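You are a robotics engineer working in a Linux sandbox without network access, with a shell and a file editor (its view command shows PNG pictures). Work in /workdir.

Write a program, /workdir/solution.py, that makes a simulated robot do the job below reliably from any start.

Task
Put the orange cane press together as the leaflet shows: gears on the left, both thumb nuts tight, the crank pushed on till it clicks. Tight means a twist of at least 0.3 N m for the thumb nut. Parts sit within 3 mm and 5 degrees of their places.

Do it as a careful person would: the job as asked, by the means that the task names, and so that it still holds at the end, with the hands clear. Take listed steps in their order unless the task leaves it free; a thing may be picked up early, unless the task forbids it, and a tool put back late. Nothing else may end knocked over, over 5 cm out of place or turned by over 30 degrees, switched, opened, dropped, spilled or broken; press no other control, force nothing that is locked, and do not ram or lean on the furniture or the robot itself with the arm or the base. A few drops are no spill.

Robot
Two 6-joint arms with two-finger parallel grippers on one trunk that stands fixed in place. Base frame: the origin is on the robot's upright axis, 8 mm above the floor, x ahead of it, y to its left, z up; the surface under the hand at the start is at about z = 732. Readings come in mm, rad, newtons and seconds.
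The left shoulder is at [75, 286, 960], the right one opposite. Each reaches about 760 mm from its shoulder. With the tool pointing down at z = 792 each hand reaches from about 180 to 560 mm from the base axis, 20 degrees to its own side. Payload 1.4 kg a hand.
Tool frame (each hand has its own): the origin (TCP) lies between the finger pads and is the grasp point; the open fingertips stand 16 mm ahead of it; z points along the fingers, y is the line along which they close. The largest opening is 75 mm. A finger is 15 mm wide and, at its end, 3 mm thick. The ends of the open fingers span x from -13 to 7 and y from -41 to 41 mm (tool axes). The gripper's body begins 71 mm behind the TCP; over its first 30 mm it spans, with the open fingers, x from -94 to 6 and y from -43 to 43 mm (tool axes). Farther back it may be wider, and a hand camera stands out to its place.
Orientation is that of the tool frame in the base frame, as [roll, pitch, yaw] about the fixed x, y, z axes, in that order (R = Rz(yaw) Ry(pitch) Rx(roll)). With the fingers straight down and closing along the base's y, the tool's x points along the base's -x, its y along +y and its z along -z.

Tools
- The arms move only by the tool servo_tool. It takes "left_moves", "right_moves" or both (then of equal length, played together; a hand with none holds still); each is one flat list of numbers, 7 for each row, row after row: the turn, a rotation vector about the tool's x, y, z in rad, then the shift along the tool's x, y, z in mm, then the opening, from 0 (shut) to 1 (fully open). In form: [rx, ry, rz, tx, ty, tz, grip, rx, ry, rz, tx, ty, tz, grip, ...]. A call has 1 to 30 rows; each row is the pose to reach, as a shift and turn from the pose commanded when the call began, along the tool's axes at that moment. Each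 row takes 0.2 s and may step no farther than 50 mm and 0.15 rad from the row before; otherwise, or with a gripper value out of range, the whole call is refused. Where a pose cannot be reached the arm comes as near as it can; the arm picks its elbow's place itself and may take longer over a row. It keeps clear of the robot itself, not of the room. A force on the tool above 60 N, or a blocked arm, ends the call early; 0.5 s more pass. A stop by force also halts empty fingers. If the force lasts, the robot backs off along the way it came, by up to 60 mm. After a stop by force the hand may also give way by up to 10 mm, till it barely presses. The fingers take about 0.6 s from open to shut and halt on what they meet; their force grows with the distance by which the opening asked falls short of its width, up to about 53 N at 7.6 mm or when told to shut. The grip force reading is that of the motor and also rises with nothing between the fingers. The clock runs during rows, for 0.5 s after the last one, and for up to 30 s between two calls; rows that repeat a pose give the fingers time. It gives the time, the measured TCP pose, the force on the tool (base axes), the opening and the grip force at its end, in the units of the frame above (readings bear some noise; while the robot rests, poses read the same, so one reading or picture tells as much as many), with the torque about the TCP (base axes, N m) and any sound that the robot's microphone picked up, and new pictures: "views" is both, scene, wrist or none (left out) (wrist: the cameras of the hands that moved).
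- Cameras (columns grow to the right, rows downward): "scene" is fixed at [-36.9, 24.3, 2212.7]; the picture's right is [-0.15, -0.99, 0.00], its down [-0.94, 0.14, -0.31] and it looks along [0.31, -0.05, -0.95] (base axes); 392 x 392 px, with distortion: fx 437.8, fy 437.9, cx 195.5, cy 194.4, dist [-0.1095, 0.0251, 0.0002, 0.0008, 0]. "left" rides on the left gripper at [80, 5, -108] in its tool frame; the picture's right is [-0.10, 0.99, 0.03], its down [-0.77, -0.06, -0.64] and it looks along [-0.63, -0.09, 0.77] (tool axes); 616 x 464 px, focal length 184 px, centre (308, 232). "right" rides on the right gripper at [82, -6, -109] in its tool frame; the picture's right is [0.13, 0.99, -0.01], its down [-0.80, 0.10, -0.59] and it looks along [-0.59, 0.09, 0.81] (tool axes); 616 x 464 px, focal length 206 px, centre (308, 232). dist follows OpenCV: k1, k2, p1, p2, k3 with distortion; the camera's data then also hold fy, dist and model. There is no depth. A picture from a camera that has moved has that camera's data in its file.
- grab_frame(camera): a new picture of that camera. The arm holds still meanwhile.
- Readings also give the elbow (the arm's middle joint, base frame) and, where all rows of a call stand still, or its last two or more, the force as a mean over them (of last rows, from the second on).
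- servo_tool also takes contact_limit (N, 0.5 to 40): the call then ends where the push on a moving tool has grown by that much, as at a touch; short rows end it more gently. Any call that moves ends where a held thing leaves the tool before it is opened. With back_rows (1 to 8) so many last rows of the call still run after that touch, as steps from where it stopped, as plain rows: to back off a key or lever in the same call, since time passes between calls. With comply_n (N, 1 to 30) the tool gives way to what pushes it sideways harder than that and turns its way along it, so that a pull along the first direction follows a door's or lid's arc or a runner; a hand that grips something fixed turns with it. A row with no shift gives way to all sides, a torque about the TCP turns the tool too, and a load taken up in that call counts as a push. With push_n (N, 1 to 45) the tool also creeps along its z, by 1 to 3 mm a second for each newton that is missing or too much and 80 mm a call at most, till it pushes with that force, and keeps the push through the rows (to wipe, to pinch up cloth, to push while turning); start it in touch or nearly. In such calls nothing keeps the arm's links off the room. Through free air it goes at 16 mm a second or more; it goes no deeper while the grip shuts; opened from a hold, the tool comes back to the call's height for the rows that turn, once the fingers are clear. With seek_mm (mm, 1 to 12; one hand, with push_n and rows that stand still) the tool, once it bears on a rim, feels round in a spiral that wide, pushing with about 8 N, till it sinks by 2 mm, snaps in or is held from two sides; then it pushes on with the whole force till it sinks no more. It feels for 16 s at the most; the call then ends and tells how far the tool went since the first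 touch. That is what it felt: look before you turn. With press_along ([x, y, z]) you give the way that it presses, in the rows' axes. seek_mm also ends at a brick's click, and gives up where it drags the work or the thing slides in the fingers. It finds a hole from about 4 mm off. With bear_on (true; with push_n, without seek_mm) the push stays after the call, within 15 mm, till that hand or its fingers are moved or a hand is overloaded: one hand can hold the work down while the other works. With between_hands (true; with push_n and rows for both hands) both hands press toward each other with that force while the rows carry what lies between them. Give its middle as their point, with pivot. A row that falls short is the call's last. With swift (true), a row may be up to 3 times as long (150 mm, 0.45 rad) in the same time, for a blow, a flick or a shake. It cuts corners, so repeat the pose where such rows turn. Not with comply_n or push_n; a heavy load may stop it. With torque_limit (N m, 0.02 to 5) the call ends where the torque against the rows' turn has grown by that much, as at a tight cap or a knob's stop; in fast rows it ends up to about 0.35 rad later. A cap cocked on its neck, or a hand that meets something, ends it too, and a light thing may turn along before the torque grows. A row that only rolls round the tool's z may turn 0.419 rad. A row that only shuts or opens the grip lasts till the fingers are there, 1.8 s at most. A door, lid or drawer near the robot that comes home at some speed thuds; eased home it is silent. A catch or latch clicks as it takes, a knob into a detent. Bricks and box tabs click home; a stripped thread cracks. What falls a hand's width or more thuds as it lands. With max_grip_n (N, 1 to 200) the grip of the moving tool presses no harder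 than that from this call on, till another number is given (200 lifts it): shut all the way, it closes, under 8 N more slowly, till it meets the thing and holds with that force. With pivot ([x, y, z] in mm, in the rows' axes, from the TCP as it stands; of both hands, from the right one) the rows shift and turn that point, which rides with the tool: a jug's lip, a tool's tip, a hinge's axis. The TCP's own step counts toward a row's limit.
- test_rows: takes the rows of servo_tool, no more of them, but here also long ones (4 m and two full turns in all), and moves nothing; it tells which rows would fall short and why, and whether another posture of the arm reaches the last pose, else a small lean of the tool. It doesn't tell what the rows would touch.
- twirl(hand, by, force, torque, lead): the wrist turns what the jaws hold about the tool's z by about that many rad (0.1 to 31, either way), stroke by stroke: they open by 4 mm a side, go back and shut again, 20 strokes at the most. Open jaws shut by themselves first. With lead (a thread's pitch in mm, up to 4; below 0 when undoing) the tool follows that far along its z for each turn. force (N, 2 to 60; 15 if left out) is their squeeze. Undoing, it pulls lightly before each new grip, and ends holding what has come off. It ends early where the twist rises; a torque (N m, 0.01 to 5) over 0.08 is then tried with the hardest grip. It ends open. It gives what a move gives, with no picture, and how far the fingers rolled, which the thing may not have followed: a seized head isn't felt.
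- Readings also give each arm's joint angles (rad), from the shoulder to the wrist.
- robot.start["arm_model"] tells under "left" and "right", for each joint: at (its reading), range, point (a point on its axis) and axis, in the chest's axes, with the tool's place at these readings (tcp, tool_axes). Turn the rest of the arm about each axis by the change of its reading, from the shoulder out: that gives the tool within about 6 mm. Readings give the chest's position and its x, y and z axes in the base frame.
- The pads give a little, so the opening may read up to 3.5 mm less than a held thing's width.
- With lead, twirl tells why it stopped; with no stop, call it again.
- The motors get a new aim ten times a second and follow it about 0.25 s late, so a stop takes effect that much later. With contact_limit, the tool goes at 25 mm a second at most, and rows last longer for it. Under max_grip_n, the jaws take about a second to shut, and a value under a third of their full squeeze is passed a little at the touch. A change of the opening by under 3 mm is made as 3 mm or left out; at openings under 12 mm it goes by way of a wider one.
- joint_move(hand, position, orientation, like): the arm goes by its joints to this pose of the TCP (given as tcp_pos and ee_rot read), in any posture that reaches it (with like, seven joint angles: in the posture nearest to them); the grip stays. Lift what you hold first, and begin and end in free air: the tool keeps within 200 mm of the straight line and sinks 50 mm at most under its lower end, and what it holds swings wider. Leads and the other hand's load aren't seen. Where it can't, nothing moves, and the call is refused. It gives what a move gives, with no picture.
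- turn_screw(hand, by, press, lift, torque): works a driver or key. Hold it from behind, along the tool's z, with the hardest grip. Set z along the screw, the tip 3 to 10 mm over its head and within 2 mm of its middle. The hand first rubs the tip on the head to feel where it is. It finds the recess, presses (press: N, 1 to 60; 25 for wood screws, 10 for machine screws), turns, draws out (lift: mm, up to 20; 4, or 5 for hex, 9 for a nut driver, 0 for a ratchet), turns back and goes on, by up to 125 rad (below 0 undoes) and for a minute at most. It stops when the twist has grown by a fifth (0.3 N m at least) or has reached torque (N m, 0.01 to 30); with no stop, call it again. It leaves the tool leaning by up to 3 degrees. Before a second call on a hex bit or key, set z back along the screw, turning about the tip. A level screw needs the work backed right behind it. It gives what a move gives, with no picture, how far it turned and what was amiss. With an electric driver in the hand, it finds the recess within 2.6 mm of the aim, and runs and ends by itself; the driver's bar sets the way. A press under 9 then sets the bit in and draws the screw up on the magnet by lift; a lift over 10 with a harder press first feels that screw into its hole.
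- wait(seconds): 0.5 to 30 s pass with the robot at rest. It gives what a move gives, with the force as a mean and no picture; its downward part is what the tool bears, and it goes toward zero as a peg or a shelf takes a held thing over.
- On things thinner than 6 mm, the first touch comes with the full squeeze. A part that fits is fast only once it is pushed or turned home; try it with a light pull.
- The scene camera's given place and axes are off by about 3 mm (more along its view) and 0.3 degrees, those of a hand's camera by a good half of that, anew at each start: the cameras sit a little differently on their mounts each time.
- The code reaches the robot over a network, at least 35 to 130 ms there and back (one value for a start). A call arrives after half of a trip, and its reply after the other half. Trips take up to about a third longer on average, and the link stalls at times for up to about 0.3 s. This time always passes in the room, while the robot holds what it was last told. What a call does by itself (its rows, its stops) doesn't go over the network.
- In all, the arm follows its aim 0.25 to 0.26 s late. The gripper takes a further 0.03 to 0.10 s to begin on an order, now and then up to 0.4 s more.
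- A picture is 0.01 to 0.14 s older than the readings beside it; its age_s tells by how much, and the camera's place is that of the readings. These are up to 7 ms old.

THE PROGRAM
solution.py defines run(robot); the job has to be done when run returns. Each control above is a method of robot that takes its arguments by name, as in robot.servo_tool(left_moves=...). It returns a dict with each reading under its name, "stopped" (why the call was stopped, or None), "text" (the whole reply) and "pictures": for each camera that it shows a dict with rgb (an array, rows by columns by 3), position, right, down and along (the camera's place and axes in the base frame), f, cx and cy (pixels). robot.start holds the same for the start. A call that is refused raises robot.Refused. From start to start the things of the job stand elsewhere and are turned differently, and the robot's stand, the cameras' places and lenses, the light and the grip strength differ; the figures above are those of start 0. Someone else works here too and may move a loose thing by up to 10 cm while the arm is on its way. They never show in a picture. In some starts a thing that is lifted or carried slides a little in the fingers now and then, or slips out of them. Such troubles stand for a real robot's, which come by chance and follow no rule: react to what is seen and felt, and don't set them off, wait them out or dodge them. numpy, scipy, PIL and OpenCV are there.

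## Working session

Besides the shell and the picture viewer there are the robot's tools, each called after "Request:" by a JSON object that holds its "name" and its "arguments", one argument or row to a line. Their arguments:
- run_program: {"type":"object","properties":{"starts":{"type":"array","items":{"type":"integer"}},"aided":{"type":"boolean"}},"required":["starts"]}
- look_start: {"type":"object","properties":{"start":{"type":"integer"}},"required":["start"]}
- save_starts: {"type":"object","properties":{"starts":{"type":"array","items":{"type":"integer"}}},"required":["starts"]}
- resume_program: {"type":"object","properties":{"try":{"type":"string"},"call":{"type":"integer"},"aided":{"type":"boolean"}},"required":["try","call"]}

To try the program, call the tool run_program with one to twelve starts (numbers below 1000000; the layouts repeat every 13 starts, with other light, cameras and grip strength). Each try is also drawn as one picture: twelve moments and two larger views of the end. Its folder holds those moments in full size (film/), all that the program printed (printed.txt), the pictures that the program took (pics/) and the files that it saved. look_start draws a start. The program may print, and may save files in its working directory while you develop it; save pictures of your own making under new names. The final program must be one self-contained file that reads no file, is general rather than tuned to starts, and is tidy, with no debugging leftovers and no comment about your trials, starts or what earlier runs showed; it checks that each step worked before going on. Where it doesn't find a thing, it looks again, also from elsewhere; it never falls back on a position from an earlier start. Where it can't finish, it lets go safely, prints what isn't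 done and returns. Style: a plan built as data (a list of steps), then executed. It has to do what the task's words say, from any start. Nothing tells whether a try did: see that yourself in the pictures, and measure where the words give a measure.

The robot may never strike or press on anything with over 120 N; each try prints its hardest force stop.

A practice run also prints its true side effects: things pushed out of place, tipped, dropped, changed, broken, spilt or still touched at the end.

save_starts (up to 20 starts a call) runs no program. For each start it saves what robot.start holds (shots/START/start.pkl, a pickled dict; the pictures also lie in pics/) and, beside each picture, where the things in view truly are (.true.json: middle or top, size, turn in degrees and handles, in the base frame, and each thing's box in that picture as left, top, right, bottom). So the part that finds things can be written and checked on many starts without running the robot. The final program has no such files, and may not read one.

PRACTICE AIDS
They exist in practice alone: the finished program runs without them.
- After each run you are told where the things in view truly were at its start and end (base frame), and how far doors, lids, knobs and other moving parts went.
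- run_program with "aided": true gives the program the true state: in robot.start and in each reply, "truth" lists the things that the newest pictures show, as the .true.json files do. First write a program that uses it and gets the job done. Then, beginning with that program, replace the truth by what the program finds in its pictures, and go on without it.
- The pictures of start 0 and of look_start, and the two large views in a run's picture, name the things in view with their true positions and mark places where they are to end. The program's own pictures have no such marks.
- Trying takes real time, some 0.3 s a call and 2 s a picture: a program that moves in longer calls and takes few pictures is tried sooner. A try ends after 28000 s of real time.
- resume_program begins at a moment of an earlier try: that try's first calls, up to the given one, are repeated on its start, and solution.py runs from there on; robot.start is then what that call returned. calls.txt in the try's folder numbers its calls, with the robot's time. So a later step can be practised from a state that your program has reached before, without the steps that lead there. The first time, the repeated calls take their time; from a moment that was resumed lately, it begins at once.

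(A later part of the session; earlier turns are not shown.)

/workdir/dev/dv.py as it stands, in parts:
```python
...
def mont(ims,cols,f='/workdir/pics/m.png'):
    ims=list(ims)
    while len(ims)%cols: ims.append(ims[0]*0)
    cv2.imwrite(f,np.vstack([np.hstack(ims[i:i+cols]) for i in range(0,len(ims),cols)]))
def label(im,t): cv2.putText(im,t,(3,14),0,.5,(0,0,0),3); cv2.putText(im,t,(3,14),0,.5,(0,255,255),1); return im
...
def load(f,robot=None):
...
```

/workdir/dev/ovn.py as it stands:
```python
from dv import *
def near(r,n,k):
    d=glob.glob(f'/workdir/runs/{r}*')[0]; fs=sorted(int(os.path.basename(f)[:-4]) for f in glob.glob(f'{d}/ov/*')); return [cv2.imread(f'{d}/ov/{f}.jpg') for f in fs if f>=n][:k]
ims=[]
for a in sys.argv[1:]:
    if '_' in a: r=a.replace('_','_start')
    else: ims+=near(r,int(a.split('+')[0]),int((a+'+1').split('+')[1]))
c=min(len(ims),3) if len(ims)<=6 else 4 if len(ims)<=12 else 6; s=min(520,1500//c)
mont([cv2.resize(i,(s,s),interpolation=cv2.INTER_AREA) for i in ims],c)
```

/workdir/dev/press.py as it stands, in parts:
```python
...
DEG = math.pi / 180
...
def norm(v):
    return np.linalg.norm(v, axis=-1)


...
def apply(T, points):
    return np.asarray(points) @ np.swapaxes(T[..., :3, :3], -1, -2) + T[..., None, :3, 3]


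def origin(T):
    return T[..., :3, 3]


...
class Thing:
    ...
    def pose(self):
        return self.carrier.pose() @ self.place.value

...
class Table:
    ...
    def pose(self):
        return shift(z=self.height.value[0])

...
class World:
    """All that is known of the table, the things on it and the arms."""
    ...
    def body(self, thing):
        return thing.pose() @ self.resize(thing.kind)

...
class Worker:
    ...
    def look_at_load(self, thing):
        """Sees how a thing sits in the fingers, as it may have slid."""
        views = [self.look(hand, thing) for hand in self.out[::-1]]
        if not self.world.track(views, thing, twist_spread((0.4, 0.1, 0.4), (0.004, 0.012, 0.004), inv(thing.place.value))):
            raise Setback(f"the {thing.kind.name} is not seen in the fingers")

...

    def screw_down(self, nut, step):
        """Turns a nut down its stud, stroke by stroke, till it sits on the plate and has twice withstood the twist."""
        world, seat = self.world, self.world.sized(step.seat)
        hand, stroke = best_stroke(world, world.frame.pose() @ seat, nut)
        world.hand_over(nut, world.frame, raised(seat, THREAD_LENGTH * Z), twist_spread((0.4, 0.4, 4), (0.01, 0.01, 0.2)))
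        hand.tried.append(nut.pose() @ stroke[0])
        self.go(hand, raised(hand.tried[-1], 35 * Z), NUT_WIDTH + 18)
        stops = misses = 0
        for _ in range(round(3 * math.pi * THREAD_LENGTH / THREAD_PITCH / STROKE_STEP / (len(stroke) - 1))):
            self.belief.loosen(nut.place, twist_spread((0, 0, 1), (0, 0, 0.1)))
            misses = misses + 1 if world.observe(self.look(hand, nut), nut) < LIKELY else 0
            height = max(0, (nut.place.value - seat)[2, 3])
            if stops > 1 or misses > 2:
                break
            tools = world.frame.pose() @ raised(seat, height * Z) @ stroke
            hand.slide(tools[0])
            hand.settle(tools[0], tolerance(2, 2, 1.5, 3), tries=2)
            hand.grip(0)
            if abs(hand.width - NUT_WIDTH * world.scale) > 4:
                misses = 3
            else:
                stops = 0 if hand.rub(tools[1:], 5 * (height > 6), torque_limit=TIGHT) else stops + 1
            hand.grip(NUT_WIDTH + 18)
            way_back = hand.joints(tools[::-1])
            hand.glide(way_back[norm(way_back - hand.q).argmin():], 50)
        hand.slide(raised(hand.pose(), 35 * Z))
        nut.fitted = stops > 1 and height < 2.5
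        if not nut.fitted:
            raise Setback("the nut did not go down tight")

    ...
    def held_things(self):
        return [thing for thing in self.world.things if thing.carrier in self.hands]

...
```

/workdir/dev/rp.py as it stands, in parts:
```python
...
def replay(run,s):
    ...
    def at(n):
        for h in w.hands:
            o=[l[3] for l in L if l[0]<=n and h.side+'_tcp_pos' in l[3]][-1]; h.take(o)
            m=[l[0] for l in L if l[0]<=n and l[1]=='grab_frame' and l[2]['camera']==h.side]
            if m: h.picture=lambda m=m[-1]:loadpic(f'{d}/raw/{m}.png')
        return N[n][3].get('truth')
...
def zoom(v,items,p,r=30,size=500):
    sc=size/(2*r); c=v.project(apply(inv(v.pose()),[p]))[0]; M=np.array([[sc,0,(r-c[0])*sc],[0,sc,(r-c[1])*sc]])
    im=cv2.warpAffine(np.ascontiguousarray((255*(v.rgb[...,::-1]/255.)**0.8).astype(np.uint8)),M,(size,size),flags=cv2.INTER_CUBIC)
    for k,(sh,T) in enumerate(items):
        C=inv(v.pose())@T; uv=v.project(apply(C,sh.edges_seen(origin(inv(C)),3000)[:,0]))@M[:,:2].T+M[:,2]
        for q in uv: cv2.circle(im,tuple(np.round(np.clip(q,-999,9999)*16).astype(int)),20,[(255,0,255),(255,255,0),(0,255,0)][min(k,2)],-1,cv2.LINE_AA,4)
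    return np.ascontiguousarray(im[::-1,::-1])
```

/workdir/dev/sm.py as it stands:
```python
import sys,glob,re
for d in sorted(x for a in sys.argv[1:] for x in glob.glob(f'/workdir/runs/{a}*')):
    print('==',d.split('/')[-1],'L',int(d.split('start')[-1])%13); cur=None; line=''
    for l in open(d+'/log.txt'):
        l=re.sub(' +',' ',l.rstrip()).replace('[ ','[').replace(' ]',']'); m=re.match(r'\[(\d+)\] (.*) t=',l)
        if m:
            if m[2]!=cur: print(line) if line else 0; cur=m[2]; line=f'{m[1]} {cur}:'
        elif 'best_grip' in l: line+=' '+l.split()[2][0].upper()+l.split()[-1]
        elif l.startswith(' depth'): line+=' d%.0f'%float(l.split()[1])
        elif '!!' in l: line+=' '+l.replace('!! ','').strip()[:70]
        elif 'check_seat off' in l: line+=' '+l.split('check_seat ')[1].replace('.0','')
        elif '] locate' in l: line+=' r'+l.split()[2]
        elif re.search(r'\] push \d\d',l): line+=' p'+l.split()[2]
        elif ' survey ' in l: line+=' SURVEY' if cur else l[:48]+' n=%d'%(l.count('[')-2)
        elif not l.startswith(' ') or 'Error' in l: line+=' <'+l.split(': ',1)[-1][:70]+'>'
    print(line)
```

View /workdir/pics/m.png

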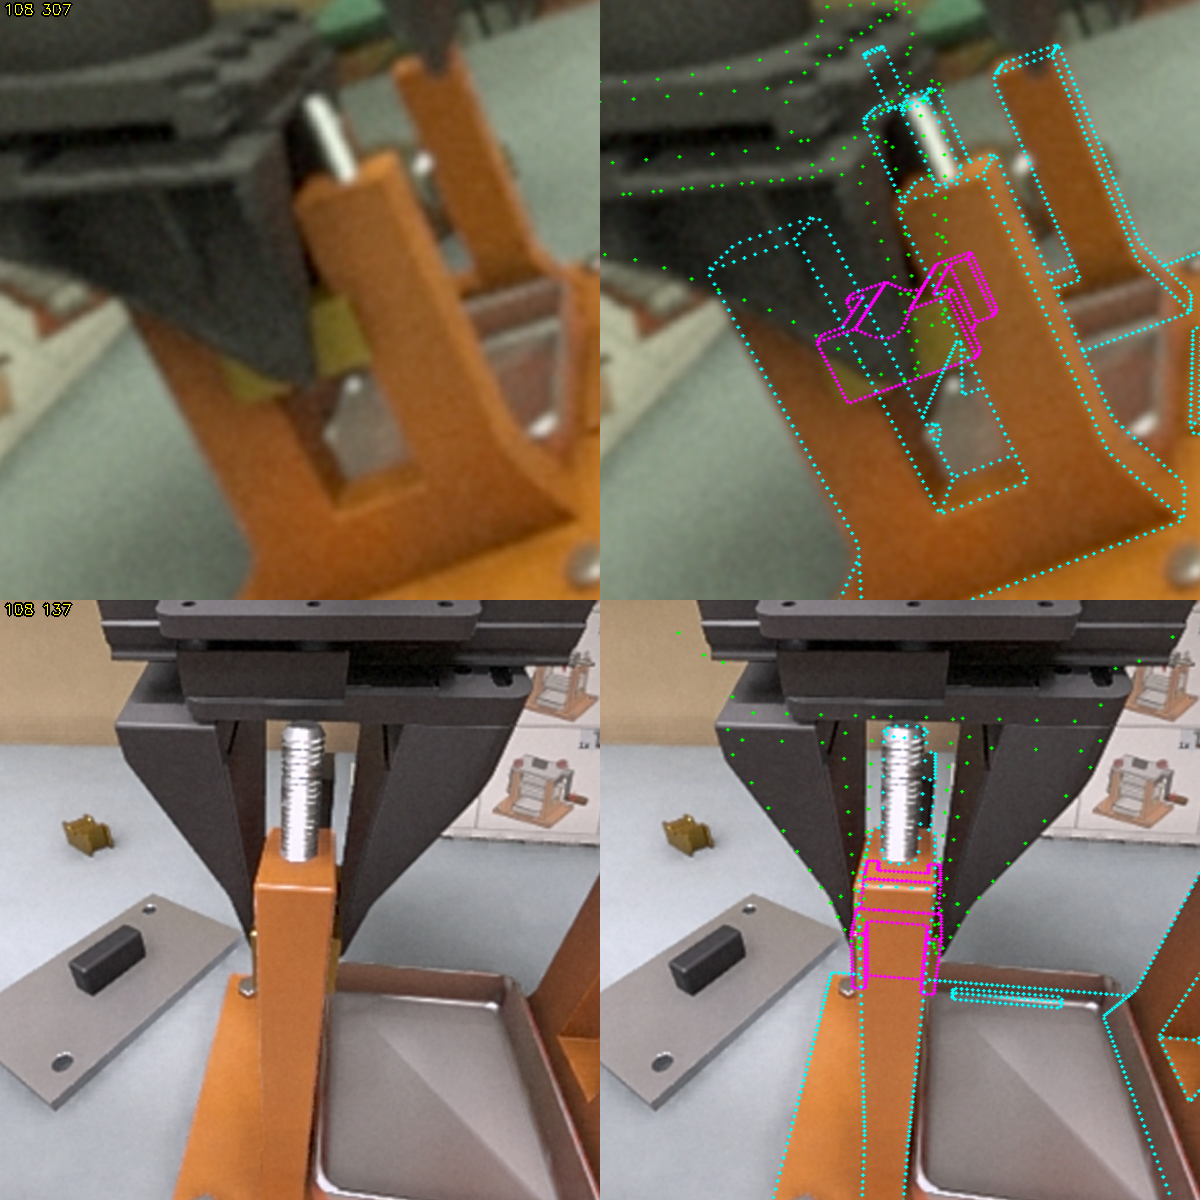

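```bash
cd /workdir/dev && cat > z2.py <<'E'
from rp import *
w,st,at,N=replay('036_start133',35); W=w.world; t=w.held_things()[0]; h=t.carrier; ims=[]
for n in (36,40,43,48,53,57):
    at(n); w.out=[h]+[h.partner]*(N[n-1][1]=='grab_frame'); V=[]; tr=World.track
    W.track=lambda views,*a:(V.extend(views),tr(W,views,*a))[1]
    w.look_at_load(t)
    if n in (40,57):
      for v in V:
        for sx in (-1,1):
          p=apply(W.body(W.frame),[[sx*58,0,15]])[0]; d=norm(origin(v.pose())-p); r=45*200/d
          ims+=[label(zoom(v,[],p,r,370),f'{n} {d:.0f} {sx}'),zoom(v,[(t.kind.shape,W.body(t)),(FRAME.shape,W.body(W.frame))],p,r,370)]
mont(ims,4)
E
python3 z2.py
```

```text
(no output)
```

View /workdir/pics/m.png

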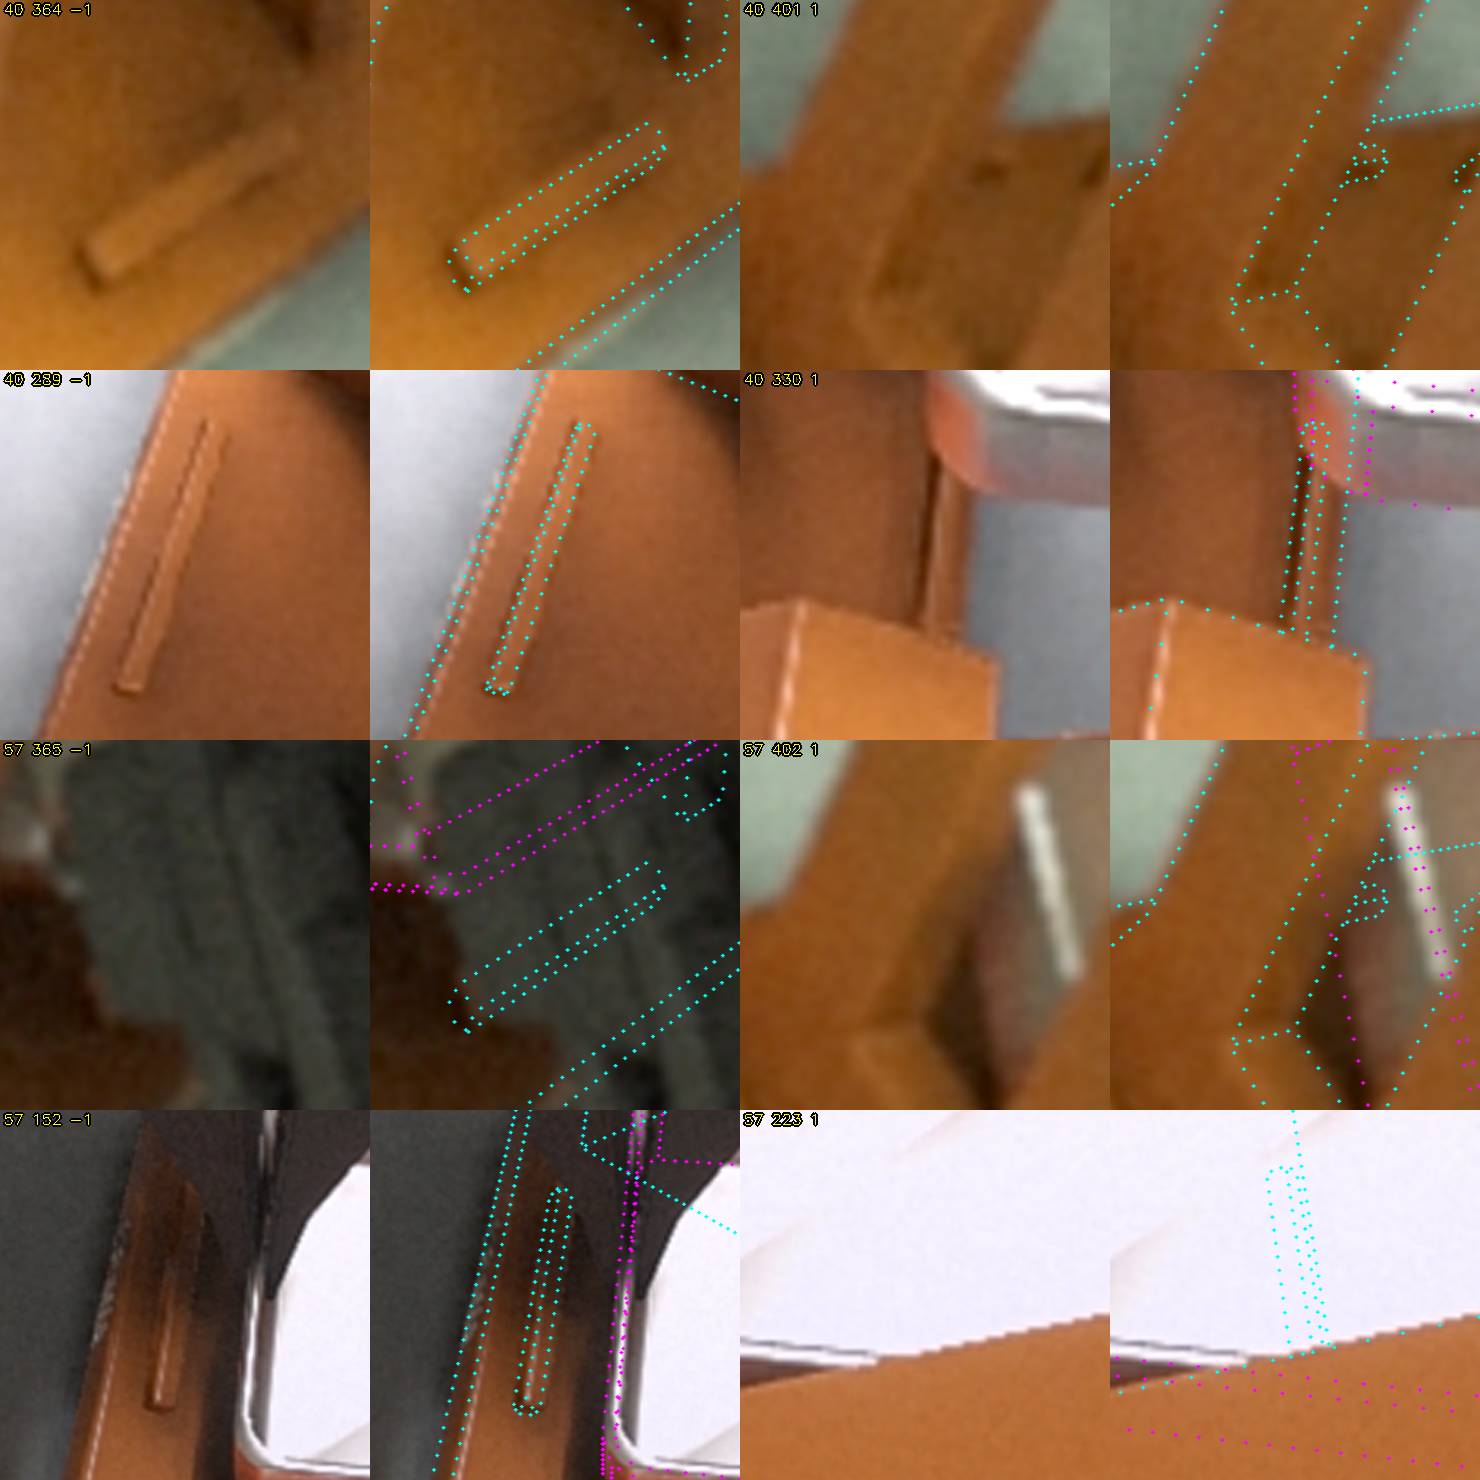

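```bash
cd /workdir && sed -n 1,209p src/p5_*.py
```

```text
# ----------------------------------------------------------------------------------- the filter

class Unknown:
    """A vector or a pose that the filter estimates."""

    def __init__(self, value):
        self.value = np.array(value, float)
        self.size = 6 if self.value.ndim == 2 else len(self.value)

    def changed(self, by):
        return self.value @ twist(by) if self.value.ndim == 2 else self.value + by


def spread(*sigmas):
    return np.diag(np.square(np.hstack(sigmas), dtype=float))


def twist_spread(mm, rad, about=np.eye(4)):
    """Covariance of a twist whose standard deviations are given in the frame `about`."""
    R = about[:3, :3]
    carry = np.block([[R, np.cross(origin(about), R.T).T], [np.zeros((3, 3)), R]])
    return carry @ spread(np.ones(3) * mm, np.ones(3) * rad) @ carry.T


class Filter:
    """A Kalman filter over a changing set of unknowns."""

    def __init__(self):
        self.owners = []
        self.covariance = np.zeros((0, 0))

    def rows(self, unknown):
        return np.array([owner is unknown for owner in self.owners])

    def add(self, value, covariance, like=None, likeness=0.0):
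        """A new unknown; with `like`, it is that share of another one plus noise of the covariance."""
        unknown = Unknown(value)
        grow = np.eye(len(self.owners) + unknown.size, len(self.owners))
        if like is not None:
            grow[len(self.owners):, self.rows(like)] = likeness * np.eye(unknown.size)
        self.covariance = grow @ self.covariance @ grow.T
        self.owners += [unknown] * unknown.size
        self.loosen(unknown, covariance)
        return unknown

    def remove(self, unknown):
        kept = ~self.rows(unknown)
        self.covariance = self.covariance[np.ix_(kept, kept)]
        self.owners = [owner for owner in self.owners if owner is not unknown]

    def loosen(self, unknown, covariance):
        rows = self.rows(unknown)
        self.covariance[np.ix_(rows, rows)] += covariance

    def reset(self, unknown, value, covariance):
        rows = self.rows(unknown)
        unknown.value = value
        self.covariance[rows] = self.covariance[:, rows] = 0
        self.loosen(unknown, covariance)

    def state(self):
        return self.covariance.copy(), {unknown: unknown.value for unknown in self.owners}

    def restore(self, state):
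        self.covariance = state[0].copy()
        for unknown, value in state[1].items():
            unknown.value = value

    def slope(self, measure, unknowns):
        """How a measure changes with all that is estimated, given the unknowns it depends on."""
        level = measure()
        slope = np.zeros((len(level), len(self.owners)))
        for unknown in set(unknowns):
            value = unknown.value
            for column, step in zip(np.flatnonzero(self.rows(unknown)), 1e-5 * np.eye(unknown.size)):
                unknown.value = unknown.changed(step)
                slope[:, column] = (measure() - level) / 1e-5
                unknown.value = value
        return slope

    def learn(self, slope, prior, change, posterior):
        """Takes in that a measure with this prior covariance was found changed, with that posterior."""
        gain = self.covariance @ slope.T @ inv(prior)
        self.covariance -= gain @ (prior - posterior) @ gain.T
        self.covariance = (self.covariance + self.covariance.T) / 2
        for unknown in set(self.owners):
            unknown.value = unknown.changed((gain @ change)[self.rows(unknown)])


class Thing:
    """A thing on its carrier: the table, the frame or a hand.

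    It was last taken from `home` by `grip`, and left in the frame from `last_hold`.
    """

    def __init__(self, kind, carrier, place):
        self.kind, self.carrier, self.place = kind, carrier, place
        self.fitted, self.refits = False, 0
        self.home = self.grip = self.last_hold = None

    def pose(self):
        return self.carrier.pose() @ self.place.value

    def unknowns(self):
        return self.carrier.unknowns() + [self.place]


class Table:
    def __init__(self, belief):
        self.height = belief.add([738.0], spread(10))

    def pose(self):
        return shift(z=self.height.value[0])

    def unknowns(self):
        return [self.height]


def camera_pose(picture):
    T = shift(*picture["position"])
    u, _, vt = np.linalg.svd(np.array([picture["right"], picture["down"], picture["along"]]).T)
    T[:3, :3] = u @ vt
    return T


def gravity_load(q):
    """The joints' loads by the arm's own weight, in proportion."""
    slope = q[..., 1] + q[..., 2] - math.pi / 2
    wrist = 1.25 * np.cos(slope + q[..., 3]) * (0.074 + 0.06 * np.sin(q[..., 4]))
    elbow = wrist + 0.55 * np.cos(slope) + 0.135 * np.sin(slope)
    return np.stack(np.broadcast_arrays(0, elbow + 1.05 * np.sin(q[..., 1]), elbow, wrist, 0, 0), -1)


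class Arm:
    """Where an arm truly is, given its readings: the joints are off, sag, and the tool sits askew.

    What that leaves unexplained is `stray`; it holds near the pose of the last picture and fades with the way.
    """
    STRAY = twist_spread(1.0, 0.3 * DEG)

    def __init__(self, side, belief, reading, picture):
        self.side, self.belief, self.partner = side, belief, None
        self.take(reading)
        self.offsets = belief.add(np.zeros(6), spread([0.025] * 6))
        self.sag = belief.add(np.zeros(6), spread(0, 0.015, 0.015, 0.03, 0, 0))
        self.skew = belief.add(np.eye(4), twist_spread(2, 0.035))
        self.lens = lens = inv(forward(side, self.q)) @ camera_pose(picture)
        self.bracket = belief.add(lens, twist_spread(1.3, 0.2 * DEG))
        self.stray, self.stray_q, self.old_strays = belief.add(np.zeros(6), self.STRAY), self.q, []
        stalk_end = apply(lens, box(5, 5, (-18, -8)))
        self.camera_shape = dark_shape(8, apply(lens, box(13, 13, (-24, 1))), np.vstack([stalk_end, box((-20, -15), 5, (-123, -112))]))

    def take(self, reading):
        T = shift(*reading[self.side + "_tcp_pos"])
        T[:3, :3] = Rotation.from_euler("xyz", reading[self.side + "_ee_rot"]).as_matrix()
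        self.q = inverse(self.side, T)
        self.width = reading[self.side + "_gripper_width"]
        self.force = np.array(reading[self.side + "_wrist_force"])
        self.moment = np.array(reading[self.side + "_moment"])

    def likeness(self, q):
        return np.exp(-norm((q - self.stray_q) * (1, 1, 1, 0.5, 0.5, 0.3)) / 0.5)

    def true_joints(self, q):
        return q + self.offsets.value + self.sag.value * gravity_load(q)

    def tool_error(self, q):
        return self.skew.value @ twist(self.likeness(q)[..., None] * self.stray.value)

    def pose(self, q=None):
        q = self.q if q is None else q
        return forward(self.side, self.true_joints(q)) @ self.tool_error(q)

    def joints(self, T, rounds=3):
        """The readings at which the tool truly has the pose T."""
        q = inverse(self.side, T)
        for _ in range(rounds):
            q = inverse(self.side, T @ inv(self.tool_error(q))) + q - self.true_joints(q)
        return q

    def unknowns(self):
        return [self.offsets, self.sag, self.skew, self.stray]

    def bodies(self, q, width):
        tool = self.pose(q)
        return [(gripper_shape(round(width)), tool), (self.camera_shape, tool),
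                *zip(LINK_SHAPES, links(self.side, self.true_joints(q)))]

    def forget_views(self):
        while self.old_strays:
            self.belief.remove(self.old_strays.pop())

    def view(self, picture):
        """The view of a picture that this hand's camera has just taken."""
        self.q = inverse(self.side, camera_pose(picture) @ inv(self.lens))
        self.old_strays.append(self.stray)
        q, width, q_other, width_other = self.q, self.width, self.partner.q, self.partner.width
        likeness = min(self.likeness(q), 0.97)
        stray = self.belief.add(likeness * self.stray.value, (1 - likeness**2) * self.STRAY, self.stray, likeness)
        self.stray, self.stray_q = stray, q

        def tool():
            return forward(self.side, self.true_joints(q)) @ self.skew.value @ twist(stray.value)

        def blockers():
            others = [(*body, margin) for body, margin in zip(self.partner.bodies(q_other, width_other), (2, 8, 8, 8, 8))]
            return [(gripper_shape(round(width)), tool(), 1.5), (SHELF, np.eye(4), 5)] + others

        return View(picture, lambda: tool() @ self.bracket.value, self.unknowns() + [self.bracket], blockers)
```

```bash
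cd /workdir && python3 dev/sm.py 036_start135 036_start141 | grep -i "nut" | cut -c1-700; dev/lg 036_start135 'grip 47|settle|weigh|track' | awk '/right thumb nut t=/{f=1} /crank t=/{f=0} f' | sed 's/screw_down/sd/; s/true/t/' | cut -c1-110 | tail -62
```

```text
602 left thumb nut: L20 [614] heard: thud [614] stopped in row 7 (left hand): the held thing left the tool; the  <the left arm stopped short: stopped in row 7 (left hand): the held thi> L20 d8 [649] stopped in row 3 (left hand): the held thing left the tool; the  <the left arm stopped short: stopped in row 3 (left hand): the held thi> SURVEY
838 right thumb nut: R20 d8 <the nut did not go down tight>
565 left thumb nut: L20 d-1 d0 d-0 d-0 d10
728 right thumb nut: L40 d-1 d11 <the nut did not go down tight>
 [923-924] grip 0 -> 0.0
 [927] sd 0.60 frame 0.75 moved [0 0 -0.5 0 0 0.8] t [480.3 -40.7 749.3]
 [930-931] grip 0 -> 0.0
 [934] sd 0.57 frame 0.72 moved [0 0 -0.2 0 0 0.8] t [480.3 -40.8 749.3]
 [937-938] grip 0 -> 0.0
 [941] sd 0.58 frame 0.73 moved [0 0 0.2 0 0 -0.1] t [480.3 -40.8 748.9]
 [944-945] grip 0 -> 0.0
 [948] sd 0.59 frame 0.73 moved [0 0 0.1 0 0 -0.3] t [480.3 -40.9 748.8]
 [951-952] grip 0 -> 0.0
 [955] sd 0.60 frame 0.74 moved [0 0 0 0 0 -0.2] t [480.3 -40.9 748.7]
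 [958-959] grip 0 -> 0.0
 [962] sd 0.63 frame 0.74 moved [0 0 -0.3 0 0 1.3] t [480.4 -40.9 749]
 [965-966] grip 0 -> 0.0
 [969] sd 0.62 frame 0.74 moved [0 0 0.2 0 0 -0.1] t [480.4 -41 748.7]
 [972-973] grip 0 -> 0.0
 [976] sd 0.59 frame 0.74 moved [0 0 -0.3 0 0 -0.6] t [480.4 -41 749]
 [979-980] grip 0 -> 0.0
 [983] sd 0.63 frame 0.73 moved [0 0 0.1 0 0 0.5] t [480.4 -41.1 748.9]
 [986-987] grip 0 -> 0.0
 [990] sd 0.63 frame 0.74 moved [0 0 -0.1 0 0 -0.2] t [480.4 -41.1 748.9]
 [993-994] grip 0 -> 0.0
 [997] sd 0.63 frame 0.73 moved [0 0 -0.5 0 0 -0.1] t [480.5 -41.1 749.2]
 [1000-1001] grip 0 -> 0.0
 [1004] sd 0.60 frame 0.72 moved [0 0 0.9 0 0 -0.1] t [480.5 -41.2 748.5]
 [1007-1008] grip 0 -> 0.0
 [1011] sd 0.61 frame 0.76 moved [0 0 -0.4 0 0 1.2] t [480.5 -41.2 748.8]
 [1014-1015] grip 0 -> 0.0
 [1018] sd 0.62 frame 0.73 moved [0 0 -0.2 0 0 -0.2] t [480.5 -41.2 748.9]
 [1021-1022] grip 0 -> 0.0
 [1025] sd 0.63 frame 0.74 moved [0 0 0.1 0 0 -0.1] t [480.5 -41.2 748.7]
 [1028-1029] grip 0 -> 0.0
right thumb nut: the nut did not go down tight
[1032] right thumb nut t=1892 cpu=170
 [1034] sd 0.62 frame 0.71 moved [-0.1 -0.1 -4.7 0.3 0.1 1.8] t [479.7 -40.2 749.3]
 [1037-1038] grip 0 -> 0.0
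 [1041] sd 0.60 frame 0.70 moved [-0.2 0 -0.7 -0.2 -0.2 -0.8] t [479.9 -40.2 749.9]
 [1044-1045] grip 0 -> 0.0
 [1048] sd 0.61 frame 0.74 moved [-0.1 0 -0.7 -0.1 -0.1 0.3] t [480 -40.3 750.1]
 [1051-1052] grip 0 -> 0.0
 [1055] sd 0.50 frame 0.71 moved [0.1 0 0.8 0 0.1 3.8] t [479.8 -40.3 749.6]
 [1058-1059] grip 0 -> 29.4
 [1065] sd 0.40 frame 0.45 moved [0 0.1 1.8 0 0.1 1.7] t [479.8 -40.3 747.8]
 [1068-1069] grip 0 -> 30.0
 [1073] sd 0.42 frame 0.48 moved [0 0 0 0 0.1 -3.4] t [479.7 -40.3 746.8]
 [1076-1077] grip 0 -> 28.1
 [1081] sd 0.38 frame 0.49 moved [0 0 -0.8 0 0.1 0.1] t [479.7 -40.3 747.5]
 [1084-1085] grip 0 -> 30.0
 [1089] sd 0.43 frame 0.48 moved [0 0 -0.5 0 0.1 0.6] t [479.6 -40.2 747.1]
 [1092-1093] grip 0 -> 30.0
 [1097] sd 0.40 frame 0.71 moved [0 0 -1.9 0.1 0 1.7] t [479.6 -40.2 749.3]
 [1099-1100] grip 0 -> 27.9
 [1104] sd 0.50 frame 0.69 moved [0 0 -0.4 0.1 0 6.5] t [479.6 -40.2 749.1]
 [1107-1108] grip 0 -> 29.2
 [1114] sd 0.51 frame 0.72 moved [0 0 -0.1 0 0 -0.5] t [479.5 -40.2 749.5]
 [1117-1118] grip 0 -> 30.2
 [1122] sd 0.59 frame 0.71 moved [0 0 -1 0 0.1 0.6] t [479.5 -40.1 749.6]
 [1124-1125] grip 0 -> 30.0
 [1129] sd 0.60 frame 0.70 moved [0 0 -0.5 0 0.1 0.7] t [479.5 -40.1 750]
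 [1132-1133] grip 0 -> 27.9
 [1139] sd 0.59 frame 0.71 moved [0 -0.1 -0.4 0 0 -0.7] t [479.5 -40 750.4]
 [1142-1143] grip 0 -> 30.0
 [1149] sd 0.60 frame 0.71 moved [0 0 -0.4 0 0 0.1] t [479.4 -40 750.8]
```

```bash
cd /workdir && dev/lg 036_start135 'grip 47|weigh' | awk '/right thumb nut t=/{f=1} /crank t=/{f=0} f' | sed 's/screw_down/sd/; s/true/t/' | cut -c1-110 | sed -n '8,44p'; dev/lg 036_start135 'weigh' | grep -E '^ \[1(05|06|13|14)' | cut -c1-100; cd dev; python3 ovn.py 036_135 860+1 880+1 927+1 1065+1 1097+1 1149+1
```

```text
 [846] track 58 59 fr -100 moved [-0.8 1.1 0 0.1 0.2 -0.1] t [480.2 -41.7 743.4] tilt 0.1/180
 [850] track 61 59 62 60 fr 72 75 moved [1.4 0.5 -0.7 0.1 -0.5 -0.1] t [480.5 -39.6 747.3] tilt 0.5/179
 [853] track 66 53 66 53 fr 75 77 moved [0.1 0.1 -0.2 0 -0.1 -0.1] t [479.8 -39.6 745.9] tilt 0.8/179
 [853-857] settle 0.6 [-0.1 0.2 -2.1 0.2 -0.1 -1.2] F[2 1 0]
 depth 7.8 [-1.4 -0.6 0]
 [858-859] feel True off [-0.5 -0.7 -2 -0.1 0.4 -0.8] F[5 3 2]
 left 6.4
[861] right thumb nut t=1680 cpu=163
 [864] sd 0.64 frame 0.71 moved [-0.1 -0.1 -5.1 0.3 0 0.9] t [479.8 -40.2 749.7]
 [865-867] settle 14.5 [29 12.4 19.1 4.1 -8.8 -1] F[-2 0 -1]
 [867-868] grip 0 -> 0.0
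 [871] sd 0.61 frame 0.72 moved [-0.2 0 -0.3 0 -0.2 1] t [479.9 -40.2 749.7]
 [872-874] settle 18.1 [36.3 15.7 16.6 4.2 -9.3 -1] F[3 3 4]
 [874-875] grip 0 -> 0.0
 [878] sd 0.58 frame 0.72 moved [-0.1 0.1 -0.7 0 -0.1 0.1] t [480 -40.3 749.9]
 [879-881] settle 18.0 [36 15.6 17.3 4.1 -9.8 -1.4] F[1 1 4]
 [881-882] grip 0 -> 0.0
 [885] sd 0.62 frame 0.73 moved [-0.1 0.1 0.5 0 0 -0.1] t [480.1 -40.4 749.4]
 [886-888] settle 19.3 [38.6 13.9 14.9 3.5 -10.4 -1.7] F[1 0 3]
 [888-889] grip 0 -> 0.0
 [892] sd 0.62 frame 0.72 moved [0 0.1 -0.1 0 0 -0.1] t [480.1 -40.5 749.3]
 [893-895] settle 19.5 [38.9 12.7 13.6 3.1 -10.1 -1.1] F[2 -1 2]
 [895-896] grip 0 -> 0.0
 [899] sd 0.61 frame 0.73 moved [-0.1 0.1 0.5 -0.1 0 1.6] t [480.2 -40.6 748.9]
 [900-902] settle 19.7 [39.3 10.3 12.2 3.4 -9.7 -1.5] F[0 0 0]
 [902-903] grip 0 -> 0.0
 [906] sd 0.59 frame 0.73 moved [0 0.1 0.1 0 0 -2.8] t [480.2 -40.6 748.9]
 [907-909] settle 19.5 [39 8.5 12.6 2.9 -9.8 -1.5] F[0 0 0]
 [909-910] grip 0 -> 0.0
 [913] sd 0.60 frame 0.74 moved [0 0 -0.3 0 0 0.7] t [480.2 -40.6 749.1]
 [914-916] settle 19.5 [39.1 7.6 12.4 2.5 -9.7 -2] F[2 0 1]
 [916-917] grip 0 -> 0.0
 [920] sd 0.58 frame 0.74 moved [0 0.1 0 0 0 -0.5] t [480.2 -40.7 749]
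 [921-923] settle 19.6 [39.1 5.9 12.6 2.3 -10 -2] F[0 -2 -1]
 [923-924] grip 0 -> 0.0
 [927] sd 0.60 frame 0.75 moved [0 0 -0.5 0 0 0.8] t [480.3 -40.7 749.3]
 [928-930] settle 19.6 [39.2 7.6 12 2.8 -10.4 -1.9] F[4 -1 0]
 [114] track 57 58 58 58 fr 67 66 moved [0 -0.1 0 -0.1 0.1 0] true [480.9 -37.9 743.1] tilt 0.6/1
 [114-115] settle 0.5 [0.1 0.1 -0.2 -0.5 0 -0.1] F[1 -2 0]
 [1051-1052] grip 0 -> 0.0
 [1052-1053] grip 47 -> 46.4
 [1055] screw_down 0.50 frame 0.71 moved [0.1 0 0.8 0 0.1 3.8] true [479.8 -40.3 749.6]
 [1056-1058] settle 2.5 [-5.1 -0.6 -2.9 -0.7 1.3 0] F[2 1 1]
 [1058-1059] grip 0 -> 29.4
 [1062-1063] grip 47 -> 47.2
 [1065] screw_down 0.40 frame 0.45 moved [0 0.1 1.8 0 0.1 1.7] true [479.8 -40.3 747.8]
 [1066-1068] settle 3.7 [-4.4 -2.4 -5.5 -0.2 1.4 0.2] F[2 1 0]
 [1068-1069] grip 0 -> 30.0
 [1130-1132] settle 3.3 [-6.5 -2.4 -3.1 -0.7 1.2 -0.2] F[3 0 3]
 [1132-1133] grip 0 -> 27.9
 [1136-1137] grip 47 -> 46.8
 [1139] screw_down 0.59 frame 0.71 moved [0 -0.1 -0.4 0 0 -0.7] true [479.5 -40 750.4]
 [1140-1142] settle 2.0 [-4 -0.4 -3 -0.7 0.7 -0.3] F[-2 -1 1]
 [1142-1143] grip 0 -> 30.0
 [1146-1147] grip 47 -> 47.0
 [1149] screw_down 0.60 frame 0.71 moved [0 0 -0.4 0 0 0.1] true [479.4 -40 750.8]
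```

```bash
cd /workdir/dev && cat > t9.py <<'E'
from dv import *
L,A=pickle.load(open('/workdir/runs/036_start135/L.pkl','rb')); N={l[0]:l for l in L}
for n in (7,600,616,620,652):
    for m in range(n,n+40):
        if N[m][3].get('truth') and N[m][1]=='grab_frame': print(m,[(x['centre'],x['tilt']) for x in N[m][3]['truth'] if 'nut' in x['name']]); break
for a in A:
    if 858<=a[0]<=870: print(a[0],a[1],(a[2]/DEG).round(1),((a[2]-a[3])/DEG).round(1),a[4])
for n in (862,863,865,866): print(n,N[n][1],[l for l in N[n][3]['text'].split('\n') if not l.startswith(('left_','right_','chest','clock'))][:3], N[n][3]['right_joint angles'],N[n][3]['left_joint angles'])
E
python3 t9.py | cut -c1-420
```

```text
7 [([353.0, 18.0, 753.0], 0), ([315.0, -142.0, 753.0], 0)]
602 [([353.0, 18.0, 753.0], 0), ([315.0, -142.0, 753.0], 0)]
619 [([309.0, -214.0, 753.0], 180), ([315.0, -142.0, 753.0], 0)]
627 [([309.0, -214.0, 753.0], 180), ([309.0, -132.0, 809.0], 0)]
655 [([309.0, -214.0, 753.0], 180), ([449.0, 21.0, 925.0], 0)]
858 right [24.7 46.3 51.  65.6 93.8  8.1] [-0.1  1.3 -0.  -0.1 -0.   0. ] [-1.4 -0.6  0. ]
859 right [24.3 41.2 56.2 61.5 93.   6.7] [-0.4 -2.1  1.3 -0.9 -0.8 -0.9] [5.4 2.9 2.3]
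860 right [24.6 43.1 55.  62.5 93.7  7.7] [-0.1 -0.2 -0.2  0.2 -0.1  0.1] [-1.7 -0.3 -0.4]
861 right [25.  47.3 40.8 73.5 93.9  7.7] [ 0.1  0.8 -0.   0.1  0.1  0.2] [-4.2 -2.2 -1.5]
862 left [-70.4   0.2  89.9  75.4  90.5   0.5] [-0.4 -1.4  1.   0.3  0.5  0.7] [0.7 1.7 1.5]
863 right [ 18.6  62.6  15.5  87.9  61.1 -79.6] [-0.4  1.1 -0.8  0.6 -0.7 -0.4] [-2.5  0.5 -0.6]
865 right [ 18.7  50.7  41.5  80.7  61.1 -79.7] [-0.1  0.3  1.4  6.1  0.3  0.3] [3.7 1.4 3. ]
866 right [ 18.8  50.9  42.1  76.6  61.3 -78.4] [-0.1  0.9  0.6  3.9  0.6 -0.2] [2.5 1.1 4.6]
867 right [ 18.8  50.4  43.6  74.9  61.5 -78. ] [-0.1  1.3  0.2  3.6  0.8  0. ] [-2.4  0.5 -1.2]
868 right [ 18.8  49.   43.5  71.4  60.8 -78.1] [ 0.  -0.3  0.1 -0.9  0.1  0.1] [-1.3 -0.2 -0.6]
869 right [ 18.8  49.3  43.6  72.4  60.7 -78.2] [-0.1  0.2 -0.3  2.7  0.1  0. ] [3.4 1.1 2.1]
870 right [ 18.5  53.8  39.4  82.3  61.  -79.8] [-0.3  2.1  0.3  8.1  0.6  0.5] [-0.2  1.   0.6]
862 servo_tool ["left joints allow a turn about the tool's z of: [2.094, -2.094]"] [0.435, 0.813, 0.0, 0.709, 1.285, 1.637, 0.131] [-1.223, 0.026, 0.0, 1.553, 1.311, 1.571, -0.005]
863 servo_tool ["right joints allow a turn about the tool's z of: [0.0, -0.524]"] [0.332, 1.056, 0.0, 0.321, 1.506, 1.079, -1.382] [-1.223, 0.026, 0.0, 1.553, 1.311, 1.571, -0.005]
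865 servo_tool ["right joints allow a turn about the tool's z of: [0.349, -0.524]"] [0.328, 0.883, 0.0, 0.695, 1.306, 1.059, -1.398] [-1.223, 0.026, 0.0, 1.553, 1.311, 1.571, -0.005]
866 servo_tool ["right joints allow a turn about the tool's z of: [0.349, -0.524]"] [0.328, 0.873, 0.0, 0.723, 1.271, 1.058, -1.365] [-1.223, 0.026, 0.0, 1.553, 1.311, 1.571, -0.005]
```

View /workdir/pics/m.png

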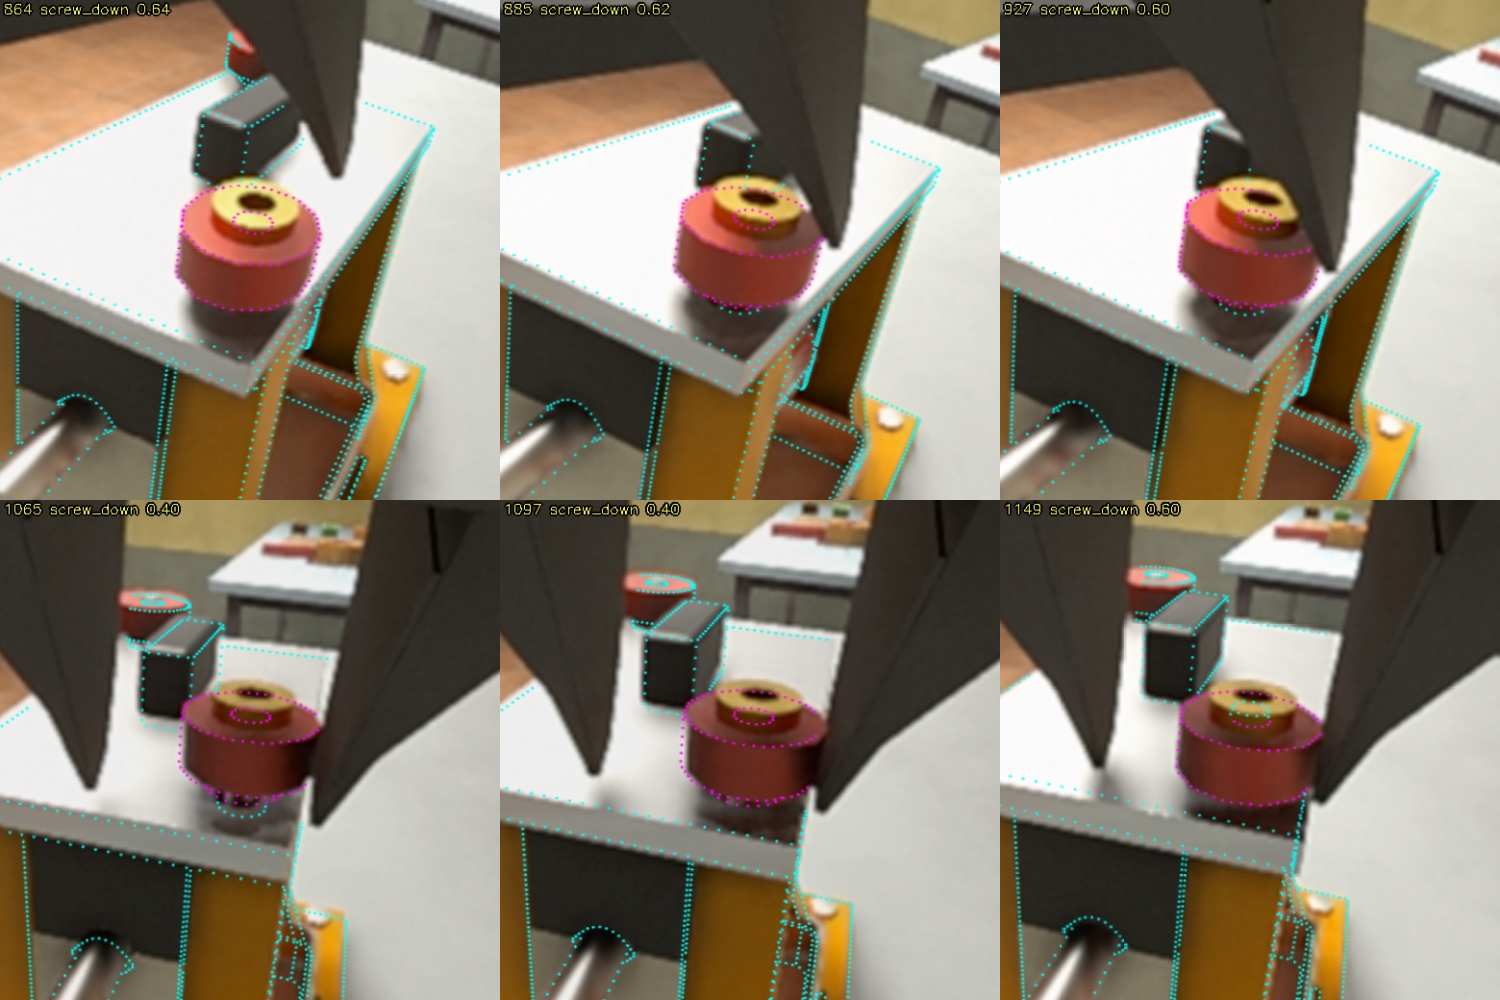

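```bash
cd /workdir && grep -l "left the tool" runs/*/log.txt runs/*/printed.txt 2>/dev/null; grep -h "left the tool" runs/*/log.txt | cut -c1-220; dev/lg 036_start141 'grip 47|weigh' | awk '/right thumb nut t=/{f=1} /crank t=/{f=0} f' | sed 's/screw_down/sd/; s/true/t/' | cut -c1-90 | grep -B14 -A4 'did not go'; dev/lg 036_start134 | tail -32 | cut -c1-150
```

```text
runs/033_start136/log.txt
runs/036_start134/log.txt
runs/036_start135/log.txt
   [39] !! stopped in row 10 (right hand): the held thing left the tool; the commanded pose is now the measured one
juice pan: the right arm stopped short: stopped in row 10 (right hand): the held thing left the tool; the commanded pose is now the measured one
   [90] !! stopped in row 21 (left hand): the held thing left the tool; the commanded pose is now the measured one
left brass bearing: the left arm stopped short: stopped in row 21 (left hand): the held thing left the tool; the commanded pose is now the measured one
   [614] !! stopped in row 7 (left hand): the held thing left the tool; the commanded pose is now the measured one
left thumb nut: the left arm stopped short: stopped in row 7 (left hand): the held thing left the tool; the commanded pose is now the measured one
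   [649] !! stopped in row 3 (left hand): the held thing left the tool; the commanded pose is now the measured one
left thumb nut: the left arm stopped short: stopped in row 3 (left hand): the held thing left the tool; the commanded pose is now the measured one
 [860-861] grip 0 -> 29.4
 [865] sd 0.84 frame 0.74 moved [0 0 -0.6 0 0 -1.7] t [471.5 -22.3 742.3]
 [866-866] settle 0.9 [1.8 -0.3 0.6 0.1 -0.1 0] F[-6 -2 -2]
 [866-867] grip 0 -> 28.9
 [871] sd 0.82 frame 0.74 moved [0 0 -0.3 0 0 0.7] t [471.5 -22.4 742.6]
 [872-873] settle 0.9 [0.5 -0.6 -1.3 0.3 -0.2 0] F[0 1 0]
 [873-874] grip 0 -> 27.9
 [878] sd 0.80 frame 0.72 moved [0 0 -0.4 0 0 0.4] t [471.5 -22.4 743]
 [879-881] settle 2.8 [2.2 0.1 4.2 -0.2 -0.8 -0.2] F[3 0 1]
 [881-882] grip 0 -> 29.4
 [888] sd 0.79 frame 0.72 moved [0 0 -0.4 0 0 -1.6] t [471.5 -22.4 743.3]
 [889-889] settle 0.8 [-0.1 1 1.1 0.1 -0.1 0.1] F[3 1 1]
 [889-890] grip 0 -> 29.1
 [896] sd 0.83 frame 0.73 moved [0 0 -0.1 0 0 0.1] t [471.5 -22.4 743.3]
right thumb nut: the nut did not go down tight
[897] right thumb nut t=1668 cpu=161
 [899] sd 0.85 frame 0.73 moved [0.1 0 -5 -0.1 0 -5.9] t [471.6 -21.8 742.4]
 [900-902] settle 1.2 [0.9 0 1.8 0.2 -0.1 0] F[2 1 1]
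 [902-903] grip 0 -> 29.1
 [195] confirm -0.24 frame -1.00 moved [0 0 0 0 0 0] true [388.1 -23.3 733]
 [195] tried 0.65 frame -1.00 moved [0 0.3 0 0.1 0 0.9] true [350.9 57.6 740]
right brass bearing: the brass bearing is not where it was
[195] right brass bearing t=439 cpu=63
 [197] confirm 0.60 frame 0.54 moved [-0.7 -1.1 -0.1 0 0 -1.1] true [350.8 58.8 740.1]
 [197-198] feel True off [0.3 1 -1 0.2 0 0] F[-1 -2 2]
 [201] confirm 0.62 frame 0.60 moved [-6.4 7.8 -0.1 0.1 -0.1 -0.4] true [351.6 58.9 740.2]
[201] right brass bearing t=452 cpu=64
 [205] confirm 0.71 frame 0.73 moved [-0.2 -0.5 0 -0.1 0.1 0.5] true [351.8 59.6 740.2]
 [205-206] feel True off [1.5 -0.6 4.9 0 -0.7 -0.1] F[-2 0 9]
 [209] confirm 0.70 frame 0.65 moved [11.6 -10.8 0.2 0 0 0.4] true [351.4 59.7 740]
[209] right brass bearing t=477 cpu=66
 [211] confirm 0.64 frame -1.00 moved [-0.4 -0.2 -0.1 0.1 0 0.1] true [351.8 60.1 740.2]
 [211-212] feel True off [4.8 -0.3 3.2 0 -1.2 -0.2] F[-1 0 5]
 [215] confirm 0.69 frame -1.00 moved [7.6 -5.7 0.1 0.1 0 -1] true [351.3 59.7 740.1]
[215] right brass bearing t=490 cpu=67
right brass bearing: the brass bearing is out of reach
[215] right brass bearing t=490 cpu=68
right brass bearing: the brass bearing is out of reach
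[215] right brass bearing t=490 cpu=69
right brass bearing: the brass bearing is out of reach
Traceback (most recent call last):
 File "/workdir/dev/harness.py", line 84, in run
 if first<=i<len(PLAN) and not w.carry_out(PLAN[i]): print('GAVE UP'); break
 ~~~~~~~~~~~^^^^^^^^^
 File "/workdir/dev/press.py", line 2065, in carry_out
 if self.advance(step, planner):
 ~~~~~~~~~~~~^^^^^^^^^^^^^^^
 File "/workdir/dev/harness.py", line 76, in advance
 if P.k>2: raise RuntimeError('stuck')
 ^^^^^^^^^^^^^^^^^^^^^^^^^^^
RuntimeError: stuck
```

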